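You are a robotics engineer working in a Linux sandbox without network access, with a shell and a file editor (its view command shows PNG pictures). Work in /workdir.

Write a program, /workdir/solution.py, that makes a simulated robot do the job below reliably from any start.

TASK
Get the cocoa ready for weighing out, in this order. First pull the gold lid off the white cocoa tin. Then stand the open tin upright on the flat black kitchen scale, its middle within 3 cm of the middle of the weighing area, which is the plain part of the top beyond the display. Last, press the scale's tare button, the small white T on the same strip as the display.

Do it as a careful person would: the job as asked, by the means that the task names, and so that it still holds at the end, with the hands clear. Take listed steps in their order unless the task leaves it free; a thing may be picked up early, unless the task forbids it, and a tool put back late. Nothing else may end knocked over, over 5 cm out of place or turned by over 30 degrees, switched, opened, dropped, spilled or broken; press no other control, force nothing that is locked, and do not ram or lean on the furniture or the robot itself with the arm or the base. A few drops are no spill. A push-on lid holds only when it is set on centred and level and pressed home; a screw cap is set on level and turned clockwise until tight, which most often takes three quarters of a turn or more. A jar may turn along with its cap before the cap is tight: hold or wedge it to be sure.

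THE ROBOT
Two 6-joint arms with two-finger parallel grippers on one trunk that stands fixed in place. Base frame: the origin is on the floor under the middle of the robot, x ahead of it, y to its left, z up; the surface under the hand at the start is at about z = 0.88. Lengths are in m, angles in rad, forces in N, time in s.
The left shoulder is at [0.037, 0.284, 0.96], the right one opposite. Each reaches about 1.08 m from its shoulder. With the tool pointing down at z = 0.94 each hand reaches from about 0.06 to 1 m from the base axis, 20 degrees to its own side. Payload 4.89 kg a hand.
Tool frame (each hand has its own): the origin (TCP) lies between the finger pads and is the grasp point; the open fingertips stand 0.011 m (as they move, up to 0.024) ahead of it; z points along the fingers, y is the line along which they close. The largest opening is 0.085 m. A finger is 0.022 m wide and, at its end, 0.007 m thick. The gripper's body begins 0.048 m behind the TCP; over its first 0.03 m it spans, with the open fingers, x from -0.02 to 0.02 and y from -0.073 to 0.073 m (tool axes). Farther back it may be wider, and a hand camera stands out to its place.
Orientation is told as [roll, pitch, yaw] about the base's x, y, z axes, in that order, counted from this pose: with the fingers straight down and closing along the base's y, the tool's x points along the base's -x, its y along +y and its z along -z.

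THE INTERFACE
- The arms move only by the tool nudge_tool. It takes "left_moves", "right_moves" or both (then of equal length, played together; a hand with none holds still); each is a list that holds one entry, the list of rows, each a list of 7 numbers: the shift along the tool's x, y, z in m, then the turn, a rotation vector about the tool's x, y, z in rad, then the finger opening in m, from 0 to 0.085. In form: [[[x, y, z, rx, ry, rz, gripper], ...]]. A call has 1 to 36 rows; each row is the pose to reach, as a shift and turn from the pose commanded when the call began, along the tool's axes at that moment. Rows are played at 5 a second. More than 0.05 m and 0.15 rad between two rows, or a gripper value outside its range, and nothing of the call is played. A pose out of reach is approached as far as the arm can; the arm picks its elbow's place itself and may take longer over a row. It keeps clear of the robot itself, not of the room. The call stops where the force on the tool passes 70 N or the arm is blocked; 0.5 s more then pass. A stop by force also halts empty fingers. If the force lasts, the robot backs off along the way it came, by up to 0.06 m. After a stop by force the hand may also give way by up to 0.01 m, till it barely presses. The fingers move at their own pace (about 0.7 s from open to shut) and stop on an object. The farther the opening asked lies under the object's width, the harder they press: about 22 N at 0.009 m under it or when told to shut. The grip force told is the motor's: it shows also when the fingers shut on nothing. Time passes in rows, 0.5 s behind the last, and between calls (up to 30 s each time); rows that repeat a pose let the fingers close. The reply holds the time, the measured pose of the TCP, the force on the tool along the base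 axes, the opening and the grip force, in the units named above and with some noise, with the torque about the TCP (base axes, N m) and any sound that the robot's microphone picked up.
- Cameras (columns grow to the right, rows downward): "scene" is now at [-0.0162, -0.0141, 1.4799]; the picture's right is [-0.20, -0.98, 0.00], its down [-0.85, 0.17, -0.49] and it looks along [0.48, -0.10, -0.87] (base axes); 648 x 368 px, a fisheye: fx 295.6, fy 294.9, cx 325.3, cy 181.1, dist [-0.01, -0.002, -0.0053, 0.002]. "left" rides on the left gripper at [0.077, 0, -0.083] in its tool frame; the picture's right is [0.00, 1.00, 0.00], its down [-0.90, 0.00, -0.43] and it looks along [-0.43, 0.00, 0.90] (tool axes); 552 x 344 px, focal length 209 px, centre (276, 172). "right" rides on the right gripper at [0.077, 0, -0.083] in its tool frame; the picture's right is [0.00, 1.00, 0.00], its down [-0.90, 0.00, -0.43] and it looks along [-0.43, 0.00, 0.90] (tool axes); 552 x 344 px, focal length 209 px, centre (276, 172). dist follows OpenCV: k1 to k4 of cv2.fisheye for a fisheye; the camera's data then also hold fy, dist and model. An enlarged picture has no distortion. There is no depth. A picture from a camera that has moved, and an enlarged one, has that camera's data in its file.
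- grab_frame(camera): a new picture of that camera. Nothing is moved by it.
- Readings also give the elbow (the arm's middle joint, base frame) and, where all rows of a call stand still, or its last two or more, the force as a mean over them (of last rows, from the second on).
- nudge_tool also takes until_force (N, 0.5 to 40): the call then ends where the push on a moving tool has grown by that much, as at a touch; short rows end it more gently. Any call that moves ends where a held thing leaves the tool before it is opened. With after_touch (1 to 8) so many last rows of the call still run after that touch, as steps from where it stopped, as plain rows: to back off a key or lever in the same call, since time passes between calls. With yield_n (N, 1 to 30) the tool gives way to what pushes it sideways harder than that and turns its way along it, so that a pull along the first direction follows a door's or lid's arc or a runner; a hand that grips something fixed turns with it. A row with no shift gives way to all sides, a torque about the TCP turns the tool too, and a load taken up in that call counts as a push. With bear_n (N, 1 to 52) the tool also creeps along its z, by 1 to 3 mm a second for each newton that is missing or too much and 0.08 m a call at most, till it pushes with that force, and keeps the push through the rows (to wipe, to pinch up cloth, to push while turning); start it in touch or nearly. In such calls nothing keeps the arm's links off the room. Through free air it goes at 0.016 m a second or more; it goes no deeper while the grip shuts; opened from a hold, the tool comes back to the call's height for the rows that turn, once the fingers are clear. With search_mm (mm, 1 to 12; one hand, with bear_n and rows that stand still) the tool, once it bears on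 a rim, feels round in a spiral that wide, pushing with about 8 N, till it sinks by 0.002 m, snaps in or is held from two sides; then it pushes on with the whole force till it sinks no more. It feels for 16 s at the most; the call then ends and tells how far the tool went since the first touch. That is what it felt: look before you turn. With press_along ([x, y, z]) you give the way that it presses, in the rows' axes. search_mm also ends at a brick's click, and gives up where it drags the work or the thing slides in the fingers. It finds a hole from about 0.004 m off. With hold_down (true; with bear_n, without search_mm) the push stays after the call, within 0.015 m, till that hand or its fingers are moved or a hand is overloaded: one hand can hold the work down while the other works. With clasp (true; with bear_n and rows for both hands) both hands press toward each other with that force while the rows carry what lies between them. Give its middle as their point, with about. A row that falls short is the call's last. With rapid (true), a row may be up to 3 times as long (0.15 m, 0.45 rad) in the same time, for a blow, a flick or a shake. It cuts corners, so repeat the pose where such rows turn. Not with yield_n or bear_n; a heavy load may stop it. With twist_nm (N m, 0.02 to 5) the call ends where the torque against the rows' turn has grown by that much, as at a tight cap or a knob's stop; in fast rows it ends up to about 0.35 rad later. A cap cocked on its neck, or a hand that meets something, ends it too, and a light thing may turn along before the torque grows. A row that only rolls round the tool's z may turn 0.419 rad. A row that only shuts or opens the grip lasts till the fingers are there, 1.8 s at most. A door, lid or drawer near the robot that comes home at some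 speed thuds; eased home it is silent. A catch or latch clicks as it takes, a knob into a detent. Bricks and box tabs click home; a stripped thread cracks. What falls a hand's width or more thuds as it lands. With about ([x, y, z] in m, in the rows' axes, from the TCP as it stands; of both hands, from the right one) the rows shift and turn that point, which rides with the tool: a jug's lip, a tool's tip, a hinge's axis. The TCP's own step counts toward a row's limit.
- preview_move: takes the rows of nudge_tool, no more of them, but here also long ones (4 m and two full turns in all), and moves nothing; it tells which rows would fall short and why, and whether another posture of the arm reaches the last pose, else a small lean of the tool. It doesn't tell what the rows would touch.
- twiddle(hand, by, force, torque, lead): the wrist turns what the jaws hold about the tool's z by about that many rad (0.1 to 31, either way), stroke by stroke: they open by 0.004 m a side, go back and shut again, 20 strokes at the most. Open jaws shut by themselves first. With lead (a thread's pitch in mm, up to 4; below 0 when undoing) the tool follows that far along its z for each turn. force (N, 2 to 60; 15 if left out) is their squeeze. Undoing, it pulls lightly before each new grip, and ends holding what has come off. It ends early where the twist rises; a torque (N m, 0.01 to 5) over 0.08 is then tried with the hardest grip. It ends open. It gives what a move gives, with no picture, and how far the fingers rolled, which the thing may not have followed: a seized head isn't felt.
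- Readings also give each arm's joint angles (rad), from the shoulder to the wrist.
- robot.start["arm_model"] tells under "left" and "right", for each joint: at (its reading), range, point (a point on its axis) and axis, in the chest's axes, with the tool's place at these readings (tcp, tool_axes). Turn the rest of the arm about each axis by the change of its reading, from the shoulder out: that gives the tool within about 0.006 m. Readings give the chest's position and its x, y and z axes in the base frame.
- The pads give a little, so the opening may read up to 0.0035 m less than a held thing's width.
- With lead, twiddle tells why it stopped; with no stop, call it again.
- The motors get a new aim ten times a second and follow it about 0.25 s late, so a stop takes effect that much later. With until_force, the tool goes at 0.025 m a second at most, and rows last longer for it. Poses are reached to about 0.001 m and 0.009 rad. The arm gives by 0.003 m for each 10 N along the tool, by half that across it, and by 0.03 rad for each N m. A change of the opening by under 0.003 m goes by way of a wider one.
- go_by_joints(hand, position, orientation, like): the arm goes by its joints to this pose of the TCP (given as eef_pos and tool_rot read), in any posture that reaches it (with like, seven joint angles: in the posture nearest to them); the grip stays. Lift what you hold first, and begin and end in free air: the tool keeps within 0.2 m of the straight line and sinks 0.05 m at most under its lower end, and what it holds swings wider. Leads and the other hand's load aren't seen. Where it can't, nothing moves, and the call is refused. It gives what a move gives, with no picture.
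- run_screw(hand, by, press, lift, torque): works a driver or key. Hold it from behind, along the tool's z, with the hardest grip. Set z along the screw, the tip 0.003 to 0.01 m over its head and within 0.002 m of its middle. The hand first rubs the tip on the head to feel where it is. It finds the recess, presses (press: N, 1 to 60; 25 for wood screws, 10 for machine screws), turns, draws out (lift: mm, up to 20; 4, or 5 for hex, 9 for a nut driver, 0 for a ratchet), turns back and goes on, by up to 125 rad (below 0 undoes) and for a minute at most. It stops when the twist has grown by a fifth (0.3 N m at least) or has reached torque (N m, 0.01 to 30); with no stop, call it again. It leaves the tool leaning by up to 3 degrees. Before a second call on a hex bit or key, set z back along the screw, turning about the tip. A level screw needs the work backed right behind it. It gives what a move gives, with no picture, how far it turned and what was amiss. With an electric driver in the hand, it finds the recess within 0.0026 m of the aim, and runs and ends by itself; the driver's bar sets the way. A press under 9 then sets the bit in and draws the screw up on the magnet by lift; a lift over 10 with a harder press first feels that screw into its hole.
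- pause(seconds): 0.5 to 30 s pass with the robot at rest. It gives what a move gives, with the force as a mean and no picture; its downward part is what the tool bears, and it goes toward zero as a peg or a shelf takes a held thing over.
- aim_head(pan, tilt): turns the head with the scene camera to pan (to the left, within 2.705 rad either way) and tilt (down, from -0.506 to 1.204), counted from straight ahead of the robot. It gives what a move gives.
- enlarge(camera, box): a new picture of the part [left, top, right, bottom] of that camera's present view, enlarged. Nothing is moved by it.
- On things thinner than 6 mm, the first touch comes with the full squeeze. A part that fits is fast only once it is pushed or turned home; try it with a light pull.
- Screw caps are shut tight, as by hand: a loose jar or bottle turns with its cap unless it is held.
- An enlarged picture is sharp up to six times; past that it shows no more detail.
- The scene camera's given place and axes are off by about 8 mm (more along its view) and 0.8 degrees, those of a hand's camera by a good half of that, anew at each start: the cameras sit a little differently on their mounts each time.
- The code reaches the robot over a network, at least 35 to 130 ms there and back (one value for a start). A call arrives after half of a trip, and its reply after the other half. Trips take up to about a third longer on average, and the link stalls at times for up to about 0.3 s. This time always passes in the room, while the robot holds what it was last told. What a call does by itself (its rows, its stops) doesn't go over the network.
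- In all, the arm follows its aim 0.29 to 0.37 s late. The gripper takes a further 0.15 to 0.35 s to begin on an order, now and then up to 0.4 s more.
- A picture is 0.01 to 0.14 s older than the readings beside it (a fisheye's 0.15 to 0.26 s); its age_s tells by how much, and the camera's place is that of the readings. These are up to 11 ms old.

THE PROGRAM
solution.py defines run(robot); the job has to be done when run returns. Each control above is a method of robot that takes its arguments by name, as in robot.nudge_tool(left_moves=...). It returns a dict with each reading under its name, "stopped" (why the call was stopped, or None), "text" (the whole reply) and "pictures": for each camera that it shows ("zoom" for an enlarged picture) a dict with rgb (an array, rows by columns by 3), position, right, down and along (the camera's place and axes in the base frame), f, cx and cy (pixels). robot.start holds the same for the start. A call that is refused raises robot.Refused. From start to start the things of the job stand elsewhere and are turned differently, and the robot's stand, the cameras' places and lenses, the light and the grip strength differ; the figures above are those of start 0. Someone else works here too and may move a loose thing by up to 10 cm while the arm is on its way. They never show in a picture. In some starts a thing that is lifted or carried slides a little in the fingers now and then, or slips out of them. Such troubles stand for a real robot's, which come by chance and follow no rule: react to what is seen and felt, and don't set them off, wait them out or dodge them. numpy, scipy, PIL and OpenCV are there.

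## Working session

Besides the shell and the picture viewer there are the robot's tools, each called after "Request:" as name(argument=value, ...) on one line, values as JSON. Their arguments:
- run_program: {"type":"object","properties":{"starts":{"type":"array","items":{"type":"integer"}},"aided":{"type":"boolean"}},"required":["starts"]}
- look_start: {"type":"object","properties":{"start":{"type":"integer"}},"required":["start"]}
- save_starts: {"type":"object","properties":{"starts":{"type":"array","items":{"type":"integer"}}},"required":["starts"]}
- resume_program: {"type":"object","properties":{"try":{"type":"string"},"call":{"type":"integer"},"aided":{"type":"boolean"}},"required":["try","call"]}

Start 0 reads:
time: 0.0
left_eef_pos: [0.5213, 0.2059, 1.1564]
left_tool_rot: [0.0, 0.0, 0.0]
left_ft_force: [0.4, 0.5, -0.1]
left_torque: [0.0, 0.01, -0.03]
left_finger_gap: 0.0852
left_gripper_force: 0.0
left_joint angles: [0.168, -0.003, 0.0, 1.539, 1.536, 1.571, 0.168]
left_elbow: [0.057, 0.4104, 1.3861]
right_eef_pos: [0.5657, -0.2593, 1.1393]
right_tool_rot: [0.0, 0.0, 0.0]
right_ft_force: [-0.5, -1.4, -0.5]
right_torque: [0.02, 0.01, 0.02]
right_finger_gap: 0.0852
right_gripper_force: 0.1
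right_joint angles: [0.052, 0.051, 0.0, 1.527, 1.58, 1.571, 0.052]
right_elbow: [0.0827, -0.4099, 1.3883]
chest position: [0.0, -0.0, 0.96]
chest axes: [[1.0, -0.0002, 0.0], [0.0002, 1.0, 0.0], [0.0, 0.0, 1.0]]
head pan, tilt: [-0.199, 1.056]
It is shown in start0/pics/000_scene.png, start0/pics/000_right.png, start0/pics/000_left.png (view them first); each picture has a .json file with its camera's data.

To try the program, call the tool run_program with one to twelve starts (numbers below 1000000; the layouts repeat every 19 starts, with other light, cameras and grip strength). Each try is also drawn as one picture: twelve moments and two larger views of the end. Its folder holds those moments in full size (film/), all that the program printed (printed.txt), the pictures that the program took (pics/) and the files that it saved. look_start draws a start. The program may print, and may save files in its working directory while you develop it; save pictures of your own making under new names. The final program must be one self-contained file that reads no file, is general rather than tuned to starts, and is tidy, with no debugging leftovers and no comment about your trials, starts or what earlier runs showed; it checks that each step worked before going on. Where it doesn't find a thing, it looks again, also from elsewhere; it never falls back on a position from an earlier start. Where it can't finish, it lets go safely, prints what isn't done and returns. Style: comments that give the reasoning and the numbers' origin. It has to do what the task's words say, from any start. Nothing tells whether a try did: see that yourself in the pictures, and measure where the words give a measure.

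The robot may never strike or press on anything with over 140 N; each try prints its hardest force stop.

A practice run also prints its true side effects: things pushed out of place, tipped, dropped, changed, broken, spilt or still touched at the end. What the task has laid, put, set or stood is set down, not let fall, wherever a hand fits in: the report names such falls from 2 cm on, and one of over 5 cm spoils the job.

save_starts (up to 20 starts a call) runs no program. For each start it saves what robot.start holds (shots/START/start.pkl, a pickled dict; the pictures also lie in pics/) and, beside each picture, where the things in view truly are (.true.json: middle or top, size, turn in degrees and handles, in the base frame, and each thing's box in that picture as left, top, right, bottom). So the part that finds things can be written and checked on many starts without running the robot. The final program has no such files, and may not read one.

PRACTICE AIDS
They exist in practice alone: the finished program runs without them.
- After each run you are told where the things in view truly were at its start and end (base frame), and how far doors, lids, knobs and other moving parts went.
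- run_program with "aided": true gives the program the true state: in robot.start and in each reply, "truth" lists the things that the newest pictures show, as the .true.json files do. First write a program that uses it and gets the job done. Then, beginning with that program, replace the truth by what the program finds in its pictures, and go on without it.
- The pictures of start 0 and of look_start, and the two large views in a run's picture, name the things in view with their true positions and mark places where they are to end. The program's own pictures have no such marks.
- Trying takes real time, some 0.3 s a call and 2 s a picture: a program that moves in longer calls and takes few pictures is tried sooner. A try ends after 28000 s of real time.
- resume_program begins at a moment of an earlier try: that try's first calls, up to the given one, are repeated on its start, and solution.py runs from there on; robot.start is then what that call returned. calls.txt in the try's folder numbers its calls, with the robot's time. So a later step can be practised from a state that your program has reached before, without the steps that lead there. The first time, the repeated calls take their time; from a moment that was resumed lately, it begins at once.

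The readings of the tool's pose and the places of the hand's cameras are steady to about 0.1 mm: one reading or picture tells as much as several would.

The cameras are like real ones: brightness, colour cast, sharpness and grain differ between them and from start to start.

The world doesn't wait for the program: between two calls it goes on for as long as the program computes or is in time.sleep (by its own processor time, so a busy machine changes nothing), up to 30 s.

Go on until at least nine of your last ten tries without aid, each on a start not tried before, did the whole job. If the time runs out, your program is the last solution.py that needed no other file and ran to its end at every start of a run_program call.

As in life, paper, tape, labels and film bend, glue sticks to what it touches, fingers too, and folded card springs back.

```bash
cd /workdir; ls -laR . | head -50; cat start0/pics/*.json; nproc; python3 -c "import cv2, numpy, scipy; print(cv2.__version__, numpy.__version__, scipy.__version__)"; python3 --version
```

```text
.:
total 16
drwxr-xr-x  4 agent agent 4096 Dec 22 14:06 .
drwxr-xr-x 22 root  root  4096 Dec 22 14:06 ..
drwxr-xr-x  2 agent agent 4096 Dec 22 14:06 pics
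drwxr-xr-x  3 agent agent 4096 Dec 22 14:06 start0

./pics:
total 8
drwxr-xr-x 2 agent agent 4096 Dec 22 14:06 .
drwxr-xr-x 4 agent agent 4096 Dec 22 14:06 ..

./start0:
total 12
drwxr-xr-x 3 agent agent 4096 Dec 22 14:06 .
drwxr-xr-x 4 agent agent 4096 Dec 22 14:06 ..
drwxr-xr-x 2 agent agent 4096 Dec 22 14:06 pics

./start0/pics:
total 912
drwxr-xr-x 2 agent agent   4096 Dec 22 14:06 .
drwxr-xr-x 3 agent agent   4096 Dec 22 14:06 ..
-rw-r--r-- 1 agent agent    195 Jan  1  1970 000_left.json
-rw-r--r-- 1 agent agent 315758 Jan  1  1970 000_left.png
-rw-r--r-- 1 agent agent    196 Jan  1  1970 000_right.json
-rw-r--r-- 1 agent agent 261918 Jan  1  1970 000_right.png
-rw-r--r-- 1 agent agent    275 Jan  1  1970 000_scene.json
-rw-r--r-- 1 agent agent 330037 Jan  1  1970 000_scene.png
{"position": [0.4461, 0.2061, 1.2396], "right": [-0.0006, 1.0, 0.0002], "down": [0.9025, 0.0005, 0.4306], "along": [0.4306, 0.0005, -0.9025], "f": 208.7, "cx": 276.0, "cy": 172.0, "age_s": 0.072}{"position": [0.4887, -0.2585, 1.2222], "right": [-0.0009, 1.0, 0.0003], "down": [0.9025, 0.0007, 0.4306], "along": [0.4306, 0.0007, -0.9025], "f": 208.7, "cx": 276.0, "cy": 172.0, "age_s": 0.071}{"position": [-0.0162, -0.0141, 1.4799], "right": [-0.1981, -0.9802, 0.0], "down": [-0.8532, 0.1725, -0.4923], "along": [0.4825, -0.0975, -0.8704], "f": 295.6, "cx": 325.3, "cy": 181.1, "fy": 294.9, "dist": [-0.01, -0.002, -0.0053, 0.002], "model": "fisheye", "age_s": 0.194}2
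4.12.0 2.3.5 1.16.1
Python 3.13.15
```

View /workdir/start0/pics/000_scene.png

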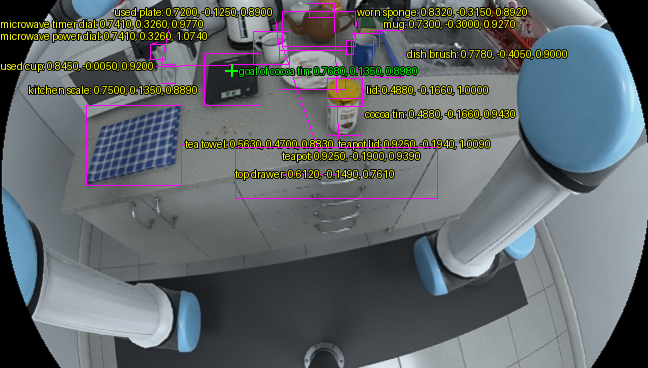

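View /workdir/start0/pics/000_right.png

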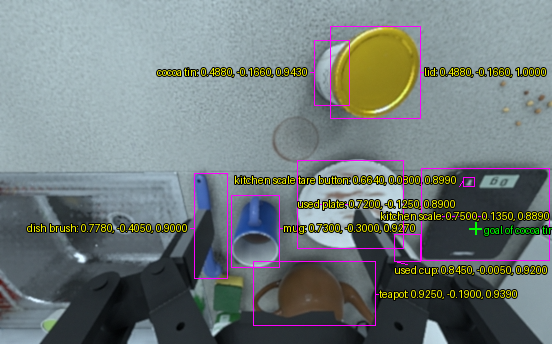

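View /workdir/start0/pics/000_left.png

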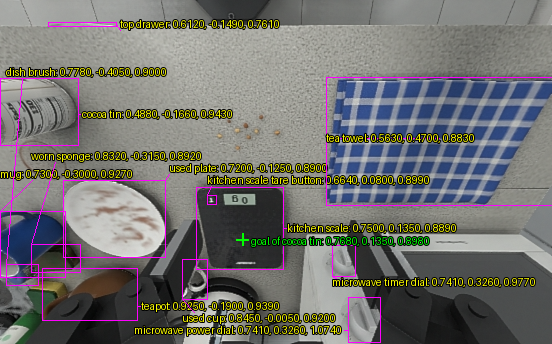

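Request:
save_starts(starts=[0,1,2,3,4,5,6,7,8,9,10,11,12,13,14,15,16,17,18])

```text
shots/0: start.pkl, pics/000_scene.true.json, pics/000_right.true.json, pics/000_left.true.json
shots/1: start.pkl, pics/000_scene.true.json, pics/000_right.true.json, pics/000_left.true.json
shots/2: start.pkl, pics/000_scene.true.json, pics/000_right.true.json, pics/000_left.true.json
shots/3: start.pkl, pics/000_scene.true.json, pics/000_right.true.json, pics/000_left.true.json
shots/4: start.pkl, pics/000_scene.true.json, pics/000_right.true.json, pics/000_left.true.json
shots/5: start.pkl, pics/000_scene.true.json, pics/000_right.true.json, pics/000_left.true.json
shots/6: start.pkl, pics/000_scene.true.json, pics/000_right.true.json, pics/000_left.true.json
shots/7: start.pkl, pics/000_scene.true.json, pics/000_right.true.json, pics/000_left.true.json
shots/8: start.pkl, pics/000_scene.true.json, pics/000_right.true.json, pics/000_left.true.json
shots/9: start.pkl, pics/000_scene.true.json, pics/000_right.true.json, pics/000_left.true.json
shots/10: start.pkl, pics/000_scene.true.json, pics/000_right.true.json, pics/000_left.true.json
shots/11: start.pkl, pics/000_scene.true.json, pics/000_right.true.json, pics/000_left.true.json
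shots/12: start.pkl, pics/000_scene.true.json, pics/000_right.true.json, pics/000_left.true.json
shots/13: start.pkl, pics/000_scene.true.json, pics/000_right.true.json, pics/000_left.true.json
shots/14: start.pkl, pics/000_scene.true.json, pics/000_right.true.json, pics/000_left.true.json
shots/15: start.pkl, pics/000_scene.true.json, pics/000_right.true.json, pics/000_left.true.json
shots/16: start.pkl, pics/000_scene.true.json, pics/000_right.true.json, pics/000_left.true.json
shots/17: start.pkl, pics/000_scene.true.json, pics/000_right.true.json, pics/000_left.true.json
shots/18: start.pkl, pics/000_scene.true.json, pics/000_right.true.json, pics/000_left.true.json
```

```bash
cd /workdir; ls shots/0 shots/0/pics; cat shots/0/pics/000_scene.true.json; echo; cat shots/0/pics/000_left.true.json; python3 -c "
import pickle
d=pickle.load(open('shots/0/start.pkl','rb'))
for k,v in d.items():
    if k=='pictures':
        for c,p in v.items(): print(c,{a:(b if a!='rgb' else b.shape) for a,b in p.items()})
    else: print(k,':',v)
"
```

```text
shots/0:
pics
start.pkl

shots/0/pics:
000_left.json
000_left.png
000_left.true.json
000_right.json
000_right.png
000_right.true.json
000_scene.json
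000_scene.png
000_scene.true.json
{"time_s": 0.0, "things": [{"name": "cocoa tin", "centre": [0.488, -0.166, 0.943], "size": [0.078, 0.078, 0.126], "yaw": -83.0, "tilt": 0, "foot_top_z": [0.88, 1.006], "box": [327, 98, 361, 135]}, {"name": "kitchen scale pan", "top": [0.768, 0.135, 0.898], "size": [0.146, 0.14], "yaw": -90.0}, {"name": "kitchen scale tare button", "centre": [0.664, 0.08, 0.899], "handles": [[0.664, 0.08, 0.901]], "moves": "slides", "axis": [0.0, 0.0, -1.0], "now": -0.0, "shut_open": [0.0, 0.002]}, {"name": "lid", "centre": [0.488, -0.166, 1.0], "size": [0.086, 0.086, 0.018], "yaw": -83.0, "tilt": 0, "foot_top_z": [0.991, 1.009], "box": [327, 78, 362, 106]}, {"name": "microwave power dial", "centre": [0.741, 0.326, 1.074], "handles": [[0.74, 0.326, 1.074]], "moves": "turns", "axis": [1.0, 0.0, 0.0], "pivot": [0.754, 0.326, 1.074], "now": 180.0, "shut_open": [0.0, 180.0], "box": [150, 44, 165, 59]}, {"name": "mug", "centre": [0.73, -0.3, 0.927], "size": [0.116, 0.078, 0.095], "yaw": 180.0, "tilt": 0, "foot_top_z": [0.88, 0.975], "handles": [[0.676, -0.3, 0.935]], "box": [351, 33, 379, 69]}, {"name": "microwave timer dial", "centre": [0.741, 0.326, 0.977], "handles": [[0.74, 0.326, 0.977]], "moves": "turns", "axis": [1.0, 0.0, 0.0], "pivot": [0.754, 0.326, 0.977], "now": 0.0, "shut_open": [0.0, 300.0], "box": [161, 64, 175, 83]}, {"name": "used plate", "centre": [0.72, -0.125, 0.89], "size": [0.2, 0.197, 0.02], "yaw": -90.0, "tilt": 0, "foot_top_z": [0.88, 0.9], "box": [279, 50, 345, 89]}, {"name": "kitchen scale", "centre": [0.75, 0.135, 0.889], "size": [0.17, 0.22, 0.018], "yaw": -90.0, "tilt": 0, "foot_top_z": [0.88, 0.898], "box": [204, 53, 261, 105]}, {"name": "worn sponge", "centre": [0.832, -0.315, 0.892], "corners": [[0.862, -0.355, 0.889], [0.856,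 -0.272, 0.901], [0.802, -0.275, 0.889], [0.808, -0.358, 0.901]], "top_z": 0.904, "box": [346, 40, 353, 54]}, {"name": "dish brush", "centre": [0.778, -0.405, 0.9], "size": [0.25, 0.05, 0.039], "yaw": 0.0, "tilt": 0, "foot_top_z": [0.88, 0.919], "handles": [[0.713, -0.406, 0.893]], "box": [373, 30, 403, 77]}, {"name": "tea towel", "centre": [0.563, 0.47, 0.883], "corners": [[0.68, 0.308, 0.881], [0.681, 0.635, 0.881], [0.453, 0.634, 0.882], [0.449, 0.303, 0.881]], "top_z": 0.896, "own_corners": [[0.449, 0.303, 0.881], [0.454, 0.305, 0.883], [0.453, 0.311, 0.884], [0.453, 0.316, 0.886]], "lies_open": 0.27, "box": [86, 105, 181, 185]}, {"name": "teapot lid", "centre": [0.925, -0.194, 1.009], "size": [0.086, 0.086, 0.04], "yaw": -90.0, "tilt": 0, "foot_top_z": [0.989, 1.029], "handles": [[0.925, -0.194, 1.025]], "box": [309, 3, 334, 17]}, {"name": "top drawer", "centre": [0.612, -0.149, 0.761], "handles": [[0.365, -0.149, 0.779]], "moves": "slides", "axis": [-1.0, 0.0, 0.0], "now": 0.0, "shut_open": [0.0, 0.475], "box": [235, 147, 437, 198]}, {"name": "teapot", "centre": [0.925, -0.19, 0.939], "size": [0.253, 0.14, 0.119], "yaw": -90.0, "tilt": 0, "foot_top_z": [0.88, 0.999], "handles": [[0.925, -0.311, 0.948]], "box": [282, 11, 355, 46]}, {"name": "used cup", "centre": [0.845, -0.005, 0.92], "size": [0.118, 0.086, 0.08], "yaw": 70.0, "tilt": 0, "foot_top_z": [0.88, 0.96], "handles": [[0.864, 0.048, 0.931]], "box": [253, 31, 289, 64]}]}
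{"time_s": 0.0, "things": [{"name": "cocoa tin", "centre": [0.488, -0.166, 0.943], "size": [0.078, 0.078, 0.126], "yaw": -83.0, "tilt": 0, "foot_top_z": [0.88, 1.006], "box": [0, 78, 78, 145]}, {"name": "kitchen scale pan", "top": [0.768, 0.135, 0.898], "size": [0.146, 0.14], "yaw": -90.0}, {"name": "kitchen scale tare button", "centre": [0.664, 0.08, 0.899], "handles": [[0.664, 0.08, 0.901]], "moves": "slides", "axis": [0.0, 0.0, -1.0], "now": -0.0, "shut_open": [0.0, 0.002], "box": [207, 195, 216, 204]}, {"name": "lid", "centre": [0.488, -0.166, 1.0], "size": [0.086, 0.086, 0.018], "yaw": -83.0, "tilt": 0, "foot_top_z": [0.991, 1.009]}, {"name": "microwave power dial", "centre": [0.741, 0.326, 1.074], "handles": [[0.74, 0.326, 1.074]], "moves": "turns", "axis": [1.0, 0.0, 0.0], "pivot": [0.754, 0.326, 1.074], "now": 180.0, "shut_open": [0.0, 180.0], "box": [348, 297, 380, 342]}, {"name": "mug", "centre": [0.73, -0.3, 0.927], "size": [0.116, 0.078, 0.095], "yaw": 180.0, "tilt": 0, "foot_top_z": [0.88, 0.975], "handles": [[0.676, -0.3, 0.935]], "box": [0, 211, 65, 277]}, {"name": "microwave timer dial", "centre": [0.741, 0.326, 0.977], "handles": [[0.74, 0.326, 0.977]], "moves": "turns", "axis": [1.0, 0.0, 0.0], "pivot": [0.754, 0.326, 0.977], "now": 0.0, "shut_open": [0.0, 300.0], "box": [332, 245, 355, 276]}, {"name": "used plate", "centre": [0.72, -0.125, 0.89], "size": [0.2, 0.197, 0.02], "yaw": -90.0, "tilt": 0, "foot_top_z": [0.88, 0.9], "box": [63, 180, 165, 257]}, {"name": "kitchen scale", "centre": [0.75, 0.135, 0.889], "size": [0.17, 0.22, 0.018], "yaw": -90.0, "tilt": 0, "foot_top_z": [0.88, 0.898], "box": [196, 187, 283, 269]}, {"name": "worn sponge", "centre": [0.832, -0.315, 0.892], "corners": [[0.862, -0.355, 0.889], [0.856, -0.272, 0.901], [0.802, -0.275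, 0.889], [0.808, -0.358, 0.901]], "top_z": 0.904, "box": [31, 244, 80, 272]}, {"name": "dish brush", "centre": [0.778, -0.405, 0.9], "size": [0.25, 0.05, 0.039], "yaw": 0.0, "tilt": 0, "foot_top_z": [0.88, 0.919], "handles": [[0.713, -0.406, 0.893]], "box": [6, 264, 38, 285]}, {"name": "tea towel", "centre": [0.563, 0.47, 0.883], "corners": [[0.68, 0.308, 0.881], [0.681, 0.635, 0.881], [0.453, 0.634, 0.882], [0.449, 0.303, 0.881]], "top_z": 0.896, "own_corners": [[0.449, 0.303, 0.881], [0.454, 0.305, 0.883], [0.453, 0.311, 0.884], [0.453, 0.316, 0.886]], "lies_open": 0.27, "box": [326, 77, 552, 205]}, {"name": "teapot lid", "centre": [0.925, -0.194, 1.009], "size": [0.086, 0.086, 0.04], "yaw": -90.0, "tilt": 0, "foot_top_z": [0.989, 1.029], "handles": [[0.925, -0.194, 1.025]]}, {"name": "top drawer", "centre": [0.612, -0.149, 0.761], "handles": [[0.365, -0.149, 0.779]], "moves": "slides", "axis": [-1.0, 0.0, 0.0], "now": 0.0, "shut_open": [0.0, 0.475], "box": [48, 22, 116, 26]}, {"name": "teapot", "centre": [0.925, -0.19, 0.939], "size": [0.253, 0.14, 0.119], "yaw": -90.0, "tilt": 0, "foot_top_z": [0.88, 0.999], "handles": [[0.925, -0.311, 0.948]], "box": [42, 268, 137, 320]}, {"name": "used cup", "centre": [0.845, -0.005, 0.92], "size": [0.118, 0.086, 0.08], "yaw": 70.0, "tilt": 0, "foot_top_z": [0.88, 0.96], "handles": [[0.864, 0.048, 0.931]], "box": [182, 259, 207, 299]}]}stopped : None
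text : time: 0.0
left_eef_pos: [0.5213, 0.2059, 1.1564]
left_tool_rot: [0.0, 0.0, 0.0]
left_ft_force: [0.4, 0.5, -0.1]
left_torque: [0.0, 0.01, -0.03]
left_finger_gap: 0.0852
left_gripper_force: 0.0
left_joint angles: [0.168, -0.003, 0.0, 1.539, 1.536, 1.571, 0.168]
left_elbow: [0.057, 0.4104, 1.3861]
right_eef_pos: [0.5657, -0.2593, 1.1393]
right_tool_rot: [0.0, 0.0, 0.0]
right_ft_force: [-0.5, -1.4, -0.5]
right_torque: [0.02, 0.01, 0.02]
right_finger_gap: 0.0852
right_gripper_force: 0.1
right_joint angles: [0.052, 0.051, 0.0, 1.527, 1.58, 1.571, 0.052]
right_elbow: [0.0827, -0.4099, 1.3883]
chest position: [0.0, -0.0, 0.96]
chest axes: [[1.0, -0.0002, 0.0], [0.0002, 1.0, 0.0], [0.0, 0.0, 1.0]]
head pan, tilt: [-0.199, 1.056]
time : 0.0
left_eef_pos : [0.5213, 0.2059, 1.1564]
left_tool_rot : [0.0, 0.0, 0.0]
left_ft_force : [0.4, 0.5, -0.1]
left_torque : [0.0, 0.01, -0.03]
left_finger_gap : 0.0852
left_gripper_force : 0.0
left_joint angles : [0.168, -0.003, 0.0, 1.539, 1.536, 1.571, 0.168]
left_elbow : [0.057, 0.4104, 1.3861]
right_eef_pos : [0.5657, -0.2593, 1.1393]
right_tool_rot : [0.0, 0.0, 0.0]
right_ft_force : [-0.5, -1.4, -0.5]
right_torque : [0.02, 0.01, 0.02]
right_finger_gap : 0.0852
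right_gripper_force : 0.1
right_joint angles : [0.052, 0.051, 0.0, 1.527, 1.58, 1.571, 0.052]
right_elbow : [0.0827, -0.4099, 1.3883]
chest position : [0.0, -0.0, 0.96]
chest axes : [[1.0, -0.0002, 0.0], [0.0002, 1.0, 0.0], [0.0, 0.0, 1.0]]
head pan, tilt : [-0.199, 1.056]
scene {'position': array([-0.0162, -0.0141,  1.4799]), 'right': array([-0.1981, -0.9802,  0.    ]), 'down': array([-0.8532,  0.1725, -0.4923]), 'along': array([ 0.4825, -0.0975, -0.8704]), 'f': 295.6, 'cx': 325.3, 'cy': 181.1, 'fy': 294.9, 'dist': array([-0.01  , -0.002 , -0.0053,  0.002 ]), 'model': 'fisheye', 'age_s': 0.194, 'rgb': (368, 648, 3)}
right {'position': array([ 0.4887, -0.2585,  1.2222]), 'right': array([-9.e-04,  1.e+00,  3.e-04]), 'down': array([9.025e-01, 7.000e-04, 4.306e-01]), 'along': array([ 4.306e-01,  7.000e-04, -9.025e-01]), 'f': 208.7, 'cx': 276.0, 'cy': 172.0, 'age_s': 0.071, 'rgb': (344, 552, 3)}
left {'position': array([0.4461, 0.2061, 1.2396]), 'right': array([-6.e-04,  1.e+00,  2.e-04]), 'down': array([9.025e-01, 5.000e-04, 4.306e-01]), 'along': array([ 4.306e-01,  5.000e-04, -9.025e-01]), 'f': 208.7, 'cx': 276.0, 'cy': 172.0, 'age_s': 0.072, 'rgb': (344, 552, 3)}
arm_model : {'left': {'at': [0.16755, -0.00279, 0.0, 1.53903, 1.53606, 1.5708, 0.16738], 'range': [[-2.96706, 2.96706], [-1.65806, 1.95477], [0.0, 0.0], [0.03491, 2.86234], [-1.15192, 4.76475], [-2.96706, 2.96706], [-3.05433, 3.05433]], 'point': [[0.06, 0.42, 0.0], [0.037, 0.2839, 0.0], [0.037, 0.2839, 0.0], [0.0576, 0.4133, 0.425], [0.4439, 0.348, 0.4386], [0.4227, 0.2227, 0.4386], [0.5213, 0.2061, 0.3386]], 'axis': [[0.0, 0.0, -1.0], [0.1668, 0.986, 0.0], [0.0, 0.0, 0.0], [0.1668, 0.986, 0.0], [-0.1668, -0.986, 0.0], [0.986, -0.1668, 0.0], [0.0001, 0.0001, 1.0]], 'slides': [False, False, False, False, False, False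, False], 'tcp': [0.5213, 0.206, 0.1965], 'tool_axes': [[-1.0, 0.0002, 0.0001], [0.0002, 1.0, -0.0001], [-0.0001, -0.0001, -1.0]]}, 'right': {'at': [0.05236, 0.05096, 0.0, 1.52804, 1.579, 1.5708, 0.05253], 'range': [[-2.96706, 2.96706], [-1.65806, 1.95477], [0.0, 0.0], [0.03491, 2.86234], [-1.15192, 4.76475], [-2.96706, 2.96706], [-3.05433, 3.05433]], 'point': [[0.06, -0.42, 0.0], [0.0528, -0.2822, 0.0], [0.0528, -0.2822, 0.0], [0.0813, -0.4119, 0.4244], [0.4727, -0.3914, 0.4212], [0.4661, -0.2645, 0.4212], [0.5659, -0.2593, 0.3212]], 'axis': [[0.0, 0.0, 1.0], [-0.0523, 0.9986, 0.0], [0.0, 0.0, 0.0], [-0.0523, 0.9986, 0.0], [0.0523, -0.9986, 0.0], [-0.9986, -0.0523, 0.0], [0.0, 0.0, -1.0]], 'slides': [False, False, False, False, False, False, False], 'tcp': [0.5659, -0.2593, 0.1792], 'tool_axes': [[-1.0, 0.0002, 0.0], [0.0002, 1.0, 0.0], [0.0, 0.0, -1.0]]}}
```

```bash
cd /workdir; python3 -c "
import pickle, json, numpy as np
for s in range(19):
    d=pickle.load(open(f'shots/{s}/start.pkl','rb'))
    T={}
    for c in ['scene','left','right']:
        for t in json.load(open(f'shots/{s}/pics/000_{c}.true.json'))['things']: T[t['name']]=t
    print(s, 'L',d['left_eef_pos'],'R',d['right_eef_pos'],d['head pan, tilt'],d['chest position'])
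    for n in ['cocoa tin','lid','kitchen scale','kitchen scale pan','kitchen scale tare button']:
        t=T.get(n)
        if t: print('    ',n,t.get('centre',t.get('top')),t.get('size'),t.get('yaw'),t.get('foot_top_z'))
    print('    ',[ (n,t['centre'][:2]) for n,t in T.items() if not n.startswith('kitchen sc') and n not in('lid','cocoa tin') and 'centre' in t])
"
python3 -c "
from PIL import Image
ims=[Image.open(f'/workdir/shots/{s}/pics/000_scene.png') for s in range(19)]
print([i.size for i in ims])
for k in range(0,19,6):
    W=Image.new('RGB',(648*2,368*3))
    for j,im in enumerate(ims[k:k+6]): W.paste(im,((j%2)*648,(j//2)*368))
    W.save(f'/tmp/sc{k}.png')
"
```

```text
0 L [0.5213, 0.2059, 1.1564] R [0.5657, -0.2593, 1.1393] [-0.199, 1.056] [0.0, -0.0, 0.96]
     cocoa tin [0.488, -0.166, 0.943] [0.078, 0.078, 0.126] -83.0 [0.88, 1.006]
     lid [0.488, -0.166, 1.0] [0.086, 0.086, 0.018] -83.0 [0.991, 1.009]
     kitchen scale [0.75, 0.135, 0.889] [0.17, 0.22, 0.018] -90.0 [0.88, 0.898]
     kitchen scale pan [0.768, 0.135, 0.898] [0.146, 0.14] -90.0 None
     kitchen scale tare button [0.664, 0.08, 0.899] None None None
     [('microwave power dial', [0.741, 0.326]), ('mug', [0.73, -0.3]), ('microwave timer dial', [0.741, 0.326]), ('used plate', [0.72, -0.125]), ('worn sponge', [0.832, -0.315]), ('dish brush', [0.778, -0.405]), ('tea towel', [0.563, 0.47]), ('teapot lid', [0.925, -0.194]), ('top drawer', [0.612, -0.149]), ('teapot', [0.925, -0.19]), ('used cup', [0.845, -0.005])]
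1 L [0.4472, 0.1579, 1.2469] R [0.5211, -0.2064, 1.1947] [0.117, 1.031] [-0.0001, 0.0002, 0.9599]
     cocoa tin [0.559, -0.157, 0.943] [0.078, 0.078, 0.126] -1.0 [0.88, 1.006]
     lid [0.559, -0.157, 1.0] [0.086, 0.086, 0.018] -1.0 [0.991, 1.009]
     kitchen scale pan [0.818, 0.135, 0.898] [0.146, 0.14] -90.0 None
     kitchen scale tare button [0.714, 0.08, 0.899] None None None
     [('mug', [0.78, -0.3]), ('used plate', [0.77, -0.125]), ('microwave power dial', [0.791, 0.326])]
2 L [0.5102, 0.2315, 1.2224] R [0.5102, -0.2324, 1.1836] [-0.353, 0.744] [-0.0001, 0.0, 0.9599]
     cocoa tin [0.492, -0.164, 0.943] [0.078, 0.078, 0.126] -58.0 [0.88, 1.006]
     lid [0.492, -0.164, 1.0] [0.086, 0.086, 0.018] -58.0 [0.991, 1.009]
     kitchen scale [0.75, 0.135, 0.889] [0.17, 0.22, 0.018] -90.0 [0.88, 0.898]
     kitchen scale pan [0.768, 0.135, 0.898] [0.146, 0.14] -90.0 None
     kitchen scale tare button [0.664, 0.08, 0.899] None None None
     [('microwave power dial', [0.741, 0.326]), ('microwave timer dial', [0.741, 0.326]), ('mug', [0.73, -0.3]), ('used plate', [0.72, -0.125]), ('tea towel', [0.563, 0.47]), ('worn sponge', [0.832, -0.315]), ('top drawer', [0.612, -0.149]), ('dish brush', [0.778, -0.405])]
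3 L [0.4977, 0.3373, 1.1947] R [0.5453, -0.1298, 1.1496] [0.51, 0.901] [-0.0002, -0.0002, 0.96]
     cocoa tin [0.493, 0.092, 0.943] [0.078, 0.078, 0.126] -151.0 [0.88, 1.006]
     lid [0.493, 0.092, 1.0] [0.086, 0.086, 0.018] -151.0 [0.991, 1.009]
     kitchen scale pan [0.818, 0.185, 0.898] [0.146, 0.14] -90.0 None
     kitchen scale tare button [0.714, 0.13, 0.899] None None None
     [('microwave power dial', [0.79, 0.376]), ('used plate', [0.77, -0.075]), ('mug', [0.78, -0.25]), ('microwave timer dial', [0.79, 0.376]), ('tea towel', [0.613, 0.52]), ('top drawer', [0.662, -0.099]), ('worn sponge', [0.882, -0.265]), ('used cup', [0.895, 0.045])]
4 L [0.5536, 0.2777, 1.1409] R [0.4602, -0.1143, 1.2207] [0.311, 0.885] [-0.0001, -0.0001, 0.9602]
     cocoa tin [0.483, 0.021, 0.943] [0.078, 0.078, 0.126] -92.0 [0.88, 1.006]
     lid [0.483, 0.021, 1.0] [0.086, 0.086, 0.018] -92.0 [0.991, 1.009]
     kitchen scale [0.7, 0.185, 0.889] [0.17, 0.22, 0.018] -90.0 [0.88, 0.898]
     kitchen scale pan [0.718, 0.185, 0.898] [0.146, 0.14] -90.0 None
     kitchen scale tare button [0.614, 0.13, 0.899] None None None
     [('microwave power dial', [0.691, 0.376]), ('microwave timer dial', [0.691, 0.376]), ('tea towel', [0.513, 0.52]), ('microwave door', [0.718, 0.606]), ('used plate', [0.67, -0.075]), ('mug', [0.68, -0.25]), ('used cup', [0.795, 0.045]), ('kettle lid', [0.951, 0.114]), ('kitchen timer', [0.9, 0.55])]
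5 L [0.4434, 0.1682, 1.2363] R [0.3726, -0.1087, 1.2431] [0.11, 1.089] [0.0, -0.0, 0.9599]
     cocoa tin [0.474, -0.09, 0.943] [0.078, 0.078, 0.126] -23.0 [0.88, 1.006]
     lid [0.474, -0.09, 1.0] [0.086, 0.086, 0.018] -23.0 [0.991, 1.009]
     kitchen scale pan [0.768, 0.185, 0.898] [0.146, 0.14] -90.0 None
     kitchen scale tare button [0.664, 0.13, 0.899] None None None
     [('microwave power dial', [0.741, 0.376]), ('microwave timer dial', [0.741, 0.376])]
6 L [0.4916, 0.2696, 1.2417] R [0.5013, -0.2506, 1.1749] [0.394, 0.548] [0.0, -0.0001, 0.9601]
     cocoa tin [0.419, -0.096, 0.943] [0.078, 0.078, 0.126] 13.0 [0.88, 1.006]
     lid [0.419, -0.096, 1.0] [0.086, 0.086, 0.018] 13.0 [0.991, 1.009]
     kitchen scale [0.7, 0.135, 0.889] [0.17, 0.22, 0.018] -90.0 [0.88, 0.898]
     kitchen scale pan [0.718, 0.135, 0.898] [0.146, 0.14] -90.0 None
     kitchen scale tare button [0.614, 0.08, 0.899] None None None
     [('microwave power dial', [0.691, 0.326]), ('mug', [0.68, -0.3]), ('microwave timer dial', [0.691, 0.326]), ('used plate', [0.67, -0.125]), ('worn sponge', [0.782, -0.315]), ('dish brush', [0.728, -0.405]), ('tea towel', [0.513, 0.47]), ('teapot lid', [0.875, -0.194]), ('microwave door', [0.718, 0.556]), ('top drawer', [0.562, -0.149])]
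7 L [0.4396, 0.1781, 1.2287] R [0.5216, -0.2052, 1.1877] [-0.257, 0.461] [-0.0, -0.0001, 0.9602]
     cocoa tin [0.533, -0.113, 0.943] [0.078, 0.078, 0.126] 99.0 [0.88, 1.006]
     lid [0.533, -0.113, 1.0] [0.086, 0.086, 0.018] 99.0 [0.991, 1.009]
     kitchen scale pan [0.818, 0.185, 0.898] [0.146, 0.14] -90.0 None
     kitchen scale tare button [0.714, 0.13, 0.899] None None None
     [('mug', [0.78, -0.25]), ('used plate', [0.77, -0.075]), ('microwave power dial', [0.791, 0.376])]
8 L [0.4512, 0.1462, 1.2337] R [0.4467, -0.1599, 1.231] [-0.41, 0.976] [0.0002, 0.0, 0.96]
     cocoa tin [0.43, -0.073, 0.943] [0.078, 0.078, 0.126] 136.0 [0.88, 1.006]
     lid [0.43, -0.073, 1.0] [0.086, 0.086, 0.018] 136.0 [0.991, 1.009]
     kitchen scale pan [0.768, 0.085, 0.898] [0.146, 0.14] -90.0 None
     kitchen scale tare button [0.664, 0.03, 0.899] None None None
     [('microwave power dial', [0.74, 0.276]), ('microwave timer dial', [0.74, 0.276]), ('used plate', [0.72, -0.175])]
9 L [0.4953, 0.2626, 1.2242] R [0.3832, -0.0616, 1.2436] [0.592, 0.494] [-0.0001, -0.0, 0.9601]
     cocoa tin [0.45, 0.038, 0.943] [0.078, 0.078, 0.126] 90.0 [0.88, 1.006]
     lid [0.45, 0.038, 1.0] [0.086, 0.086, 0.018] 90.0 [0.991, 1.009]
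     kitchen scale [0.75, 0.185, 0.889] [0.17, 0.22, 0.018] -90.0 [0.88, 0.898]
     kitchen scale pan [0.768, 0.185, 0.898] [0.146, 0.14] -90.0 None
     kitchen scale tare button [0.664, 0.13, 0.899] None None None
     [('microwave power dial', [0.74, 0.376]), ('microwave timer dial', [0.74, 0.376]), ('tea towel', [0.563, 0.52])]
10 L [0.522, 0.204, 1.1385] R [0.4329, -0.1933, 1.2278] [0.41, 1.051] [-0.0003, -0.0002, 0.9601]
     cocoa tin [0.553, -0.067, 0.943] [0.078, 0.078, 0.126] -3.0 [0.88, 1.006]
     lid [0.553, -0.067, 1.0] [0.086, 0.086, 0.018] -3.0 [0.991, 1.009]
     kitchen scale [0.8, 0.085, 0.889] [0.17, 0.22, 0.018] -90.0 [0.88, 0.898]
     kitchen scale pan [0.818, 0.085, 0.898] [0.146, 0.14] -90.0 None
     [('microwave timer dial', [0.79, 0.276]), ('tea towel', [0.613, 0.42]), ('microwave door', [0.818, 0.506])]
11 L [0.5214, 0.4117, 1.1465] R [0.382, -0.0674, 1.2366] [0.171, 0.511] [0.0, -0.0001, 0.9599]
     cocoa tin [0.534, 0.056, 0.943] [0.078, 0.078, 0.126] 72.0 [0.88, 1.006]
     lid [0.534, 0.056, 1.0] [0.086, 0.086, 0.018] 72.0 [0.991, 1.009]
     kitchen scale [0.75, 0.185, 0.889] [0.17, 0.22, 0.018] -90.0 [0.88, 0.898]
     kitchen scale pan [0.768, 0.185, 0.898] [0.146, 0.14] -90.0 None
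     kitchen scale tare button [0.664, 0.13, 0.899] None None None
     [('microwave power dial', [0.74, 0.376]), ('microwave timer dial', [0.74, 0.376]), ('tea towel', [0.563, 0.52]), ('microwave door', [0.768, 0.606])]
12 L [0.511, 0.23, 1.1961] R [0.5216, -0.2052, 1.1808] [-0.103, 0.634] [0.0001, 0.0001, 0.96]
     cocoa tin [0.585, -0.041, 0.943] [0.078, 0.078, 0.126] -12.0 [0.88, 1.006]
     lid [0.585, -0.041, 1.0] [0.086, 0.086, 0.018] -12.0 [0.991, 1.009]
     kitchen scale [0.8, 0.135, 0.889] [0.17, 0.22, 0.018] -90.0 [0.88, 0.898]
     kitchen scale pan [0.818, 0.135, 0.898] [0.146, 0.14] -90.0 None
     kitchen scale tare button [0.714, 0.08, 0.899] None None None
     [('microwave power dial', [0.791, 0.326]), ('microwave timer dial', [0.791, 0.326]), ('mug', [0.78, -0.3]), ('used plate', [0.77, -0.125]), ('tea towel', [0.613, 0.47]), ('top drawer', [0.662, -0.149])]
13 L [0.5067, 0.2397, 1.1992] R [0.451, -0.1465, 1.2273] [-0.112, 0.984] [0.0002, 0.0002, 0.9599]
     cocoa tin [0.561, 0.008, 0.943] [0.078, 0.078, 0.126] -170.0 [0.88, 1.006]
     lid [0.561, 0.008, 1.0] [0.086, 0.086, 0.018] -170.0 [0.991, 1.009]
     kitchen scale [0.75, 0.135, 0.889] [0.17, 0.22, 0.018] -90.0 [0.88, 0.898]
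     kitchen scale pan [0.768, 0.135, 0.898] [0.146, 0.14] -90.0 None
     kitchen scale tare button [0.664, 0.08, 0.899] None None None
     [('microwave power dial', [0.741, 0.326]), ('microwave timer dial', [0.741, 0.326]), ('tea towel', [0.563, 0.47]), ('used plate', [0.72, -0.125]), ('microwave door', [0.768, 0.556]), ('mug', [0.73, -0.3])]
14 L [0.5316, 0.1779, 1.1401] R [0.5271, -0.1906, 1.1656] [-0.112, 0.51] [0.0002, -0.0, 0.9601]
     cocoa tin [0.461, -0.123, 0.943] [0.078, 0.078, 0.126] -89.0 [0.88, 1.006]
     lid [0.461, -0.123, 1.0] [0.086, 0.086, 0.018] -89.0 [0.991, 1.009]
     kitchen scale [0.7, 0.135, 0.889] [0.17, 0.22, 0.018] -90.0 [0.88, 0.898]
     kitchen scale pan [0.718, 0.135, 0.898] [0.146, 0.14] -90.0 None
     kitchen scale tare button [0.614, 0.08, 0.899] None None None
     [('microwave timer dial', [0.691, 0.326]), ('mug', [0.68, -0.3]), ('used plate', [0.67, -0.125]), ('teapot lid', [0.875, -0.194]), ('tea towel', [0.513, 0.47]), ('worn sponge', [0.782, -0.315]), ('used cup', [0.795, -0.005]), ('top drawer', [0.562, -0.149]), ('dish brush', [0.728, -0.405]), ('teapot', [0.875, -0.19]), ('kettle switch', [0.853, 0.012])]
15 L [0.5872, 0.2421, 1.1554] R [0.4993, -0.2548, 1.1847] [0.185, 0.529] [0.0001, 0.0, 0.9599]
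     cocoa tin [0.404, -0.173, 0.943] [0.078, 0.078, 0.126] -83.0 [0.88, 1.006]
     lid [0.404, -0.173, 1.0] [0.086, 0.086, 0.018] -83.0 [0.991, 1.009]
     kitchen scale [0.7, 0.085, 0.889] [0.17, 0.22, 0.018] -90.0 [0.88, 0.898]
     kitchen scale pan [0.718, 0.085, 0.898] [0.146, 0.14] -90.0 None
     kitchen scale tare button [0.614, 0.03, 0.899] None None None
     [('microwave power dial', [0.69, 0.276]), ('microwave timer dial', [0.69, 0.276]), ('microwave door', [0.718, 0.506]), ('crumb', [0.474, 0.104]), ('tea towel', [0.513, 0.42]), ('mug', [0.68, -0.35]), ('used plate', [0.67, -0.175]), ('kitchen timer', [0.9, 0.45]), ('dial', [0.9, 0.45]), ('teapot lid', [0.875, -0.244]), ('worn sponge', [0.782, -0.365])]
16 L [0.4366, 0.1854, 1.2458] R [0.5736, -0.2534, 1.1565] [0.024, 0.408] [-0.0001, -0.0001, 0.96]
     cocoa tin [0.555, -0.174, 0.943] [0.078, 0.078, 0.126] 133.0 [0.88, 1.006]
     lid [0.555, -0.174, 1.0] [0.086, 0.086, 0.018] 133.0 [0.991, 1.009]
     kitchen scale pan [0.818, 0.135, 0.898] [0.146, 0.14] -90.0 None
     kitchen scale tare button [0.714, 0.08, 0.899] None None None
     [('mug', [0.78, -0.3]), ('used plate', [0.77, -0.125]), ('worn sponge', [0.882, -0.315]), ('dish brush', [0.828, -0.405]), ('microwave power dial', [0.791, 0.326]), ('top drawer', [0.662, -0.149]), ('teapot lid', [0.975, -0.194])]
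17 L [0.5129, 0.2261, 1.198] R [0.5286, -0.1854, 1.1534] [-0.094, 0.506] [-0.0001, -0.0, 0.9601]
     cocoa tin [0.482, -0.036, 0.943] [0.078, 0.078, 0.126] -80.0 [0.88, 1.006]
     lid [0.482, -0.036, 1.0] [0.086, 0.086, 0.018] -80.0 [0.991, 1.009]
     kitchen scale [0.8, 0.185, 0.889] [0.17, 0.22, 0.018] -90.0 [0.88, 0.898]
     kitchen scale pan [0.818, 0.185, 0.898] [0.146, 0.14] -90.0 None
     kitchen scale tare button [0.714, 0.13, 0.899] None None None
     [('microwave power dial', [0.79, 0.376]), ('mug', [0.78, -0.25]), ('used plate', [0.77, -0.075]), ('microwave timer dial', [0.79, 0.376]), ('top drawer', [0.662, -0.099]), ('tea towel', [0.613, 0.52]), ('worn sponge', [0.882, -0.265]), ('dish brush', [0.828, -0.355])]
18 L [0.4334, 0.193, 1.2457] R [0.5043, -0.2449, 1.2155] [0.119, 0.731] [-0.0001, 0.0, 0.9601]
     cocoa tin [0.443, -0.052, 0.943] [0.078, 0.078, 0.126] -169.0 [0.88, 1.006]
     lid [0.443, -0.052, 1.0] [0.086, 0.086, 0.018] -169.0 [0.991, 1.009]
     kitchen scale pan [0.768, 0.085, 0.898] [0.146, 0.14] -90.0 None
     kitchen scale tare button [0.664, 0.03, 0.899] None None None
     [('microwave power dial', [0.74, 0.276]), ('mug', [0.73, -0.35]), ('used plate', [0.72, -0.175]), ('microwave timer dial', [0.74, 0.276]), ('tea towel', [0.563, 0.42])]
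[(648, 368), (648, 368), (648, 368), (648, 368), (648, 368), (648, 368), (648, 368), (648, 368), (648, 368), (648, 368), (648, 368), (648, 368), (648, 368), (648, 368), (648, 368), (648, 368), (648, 368), (648, 368), (648, 368)]
```

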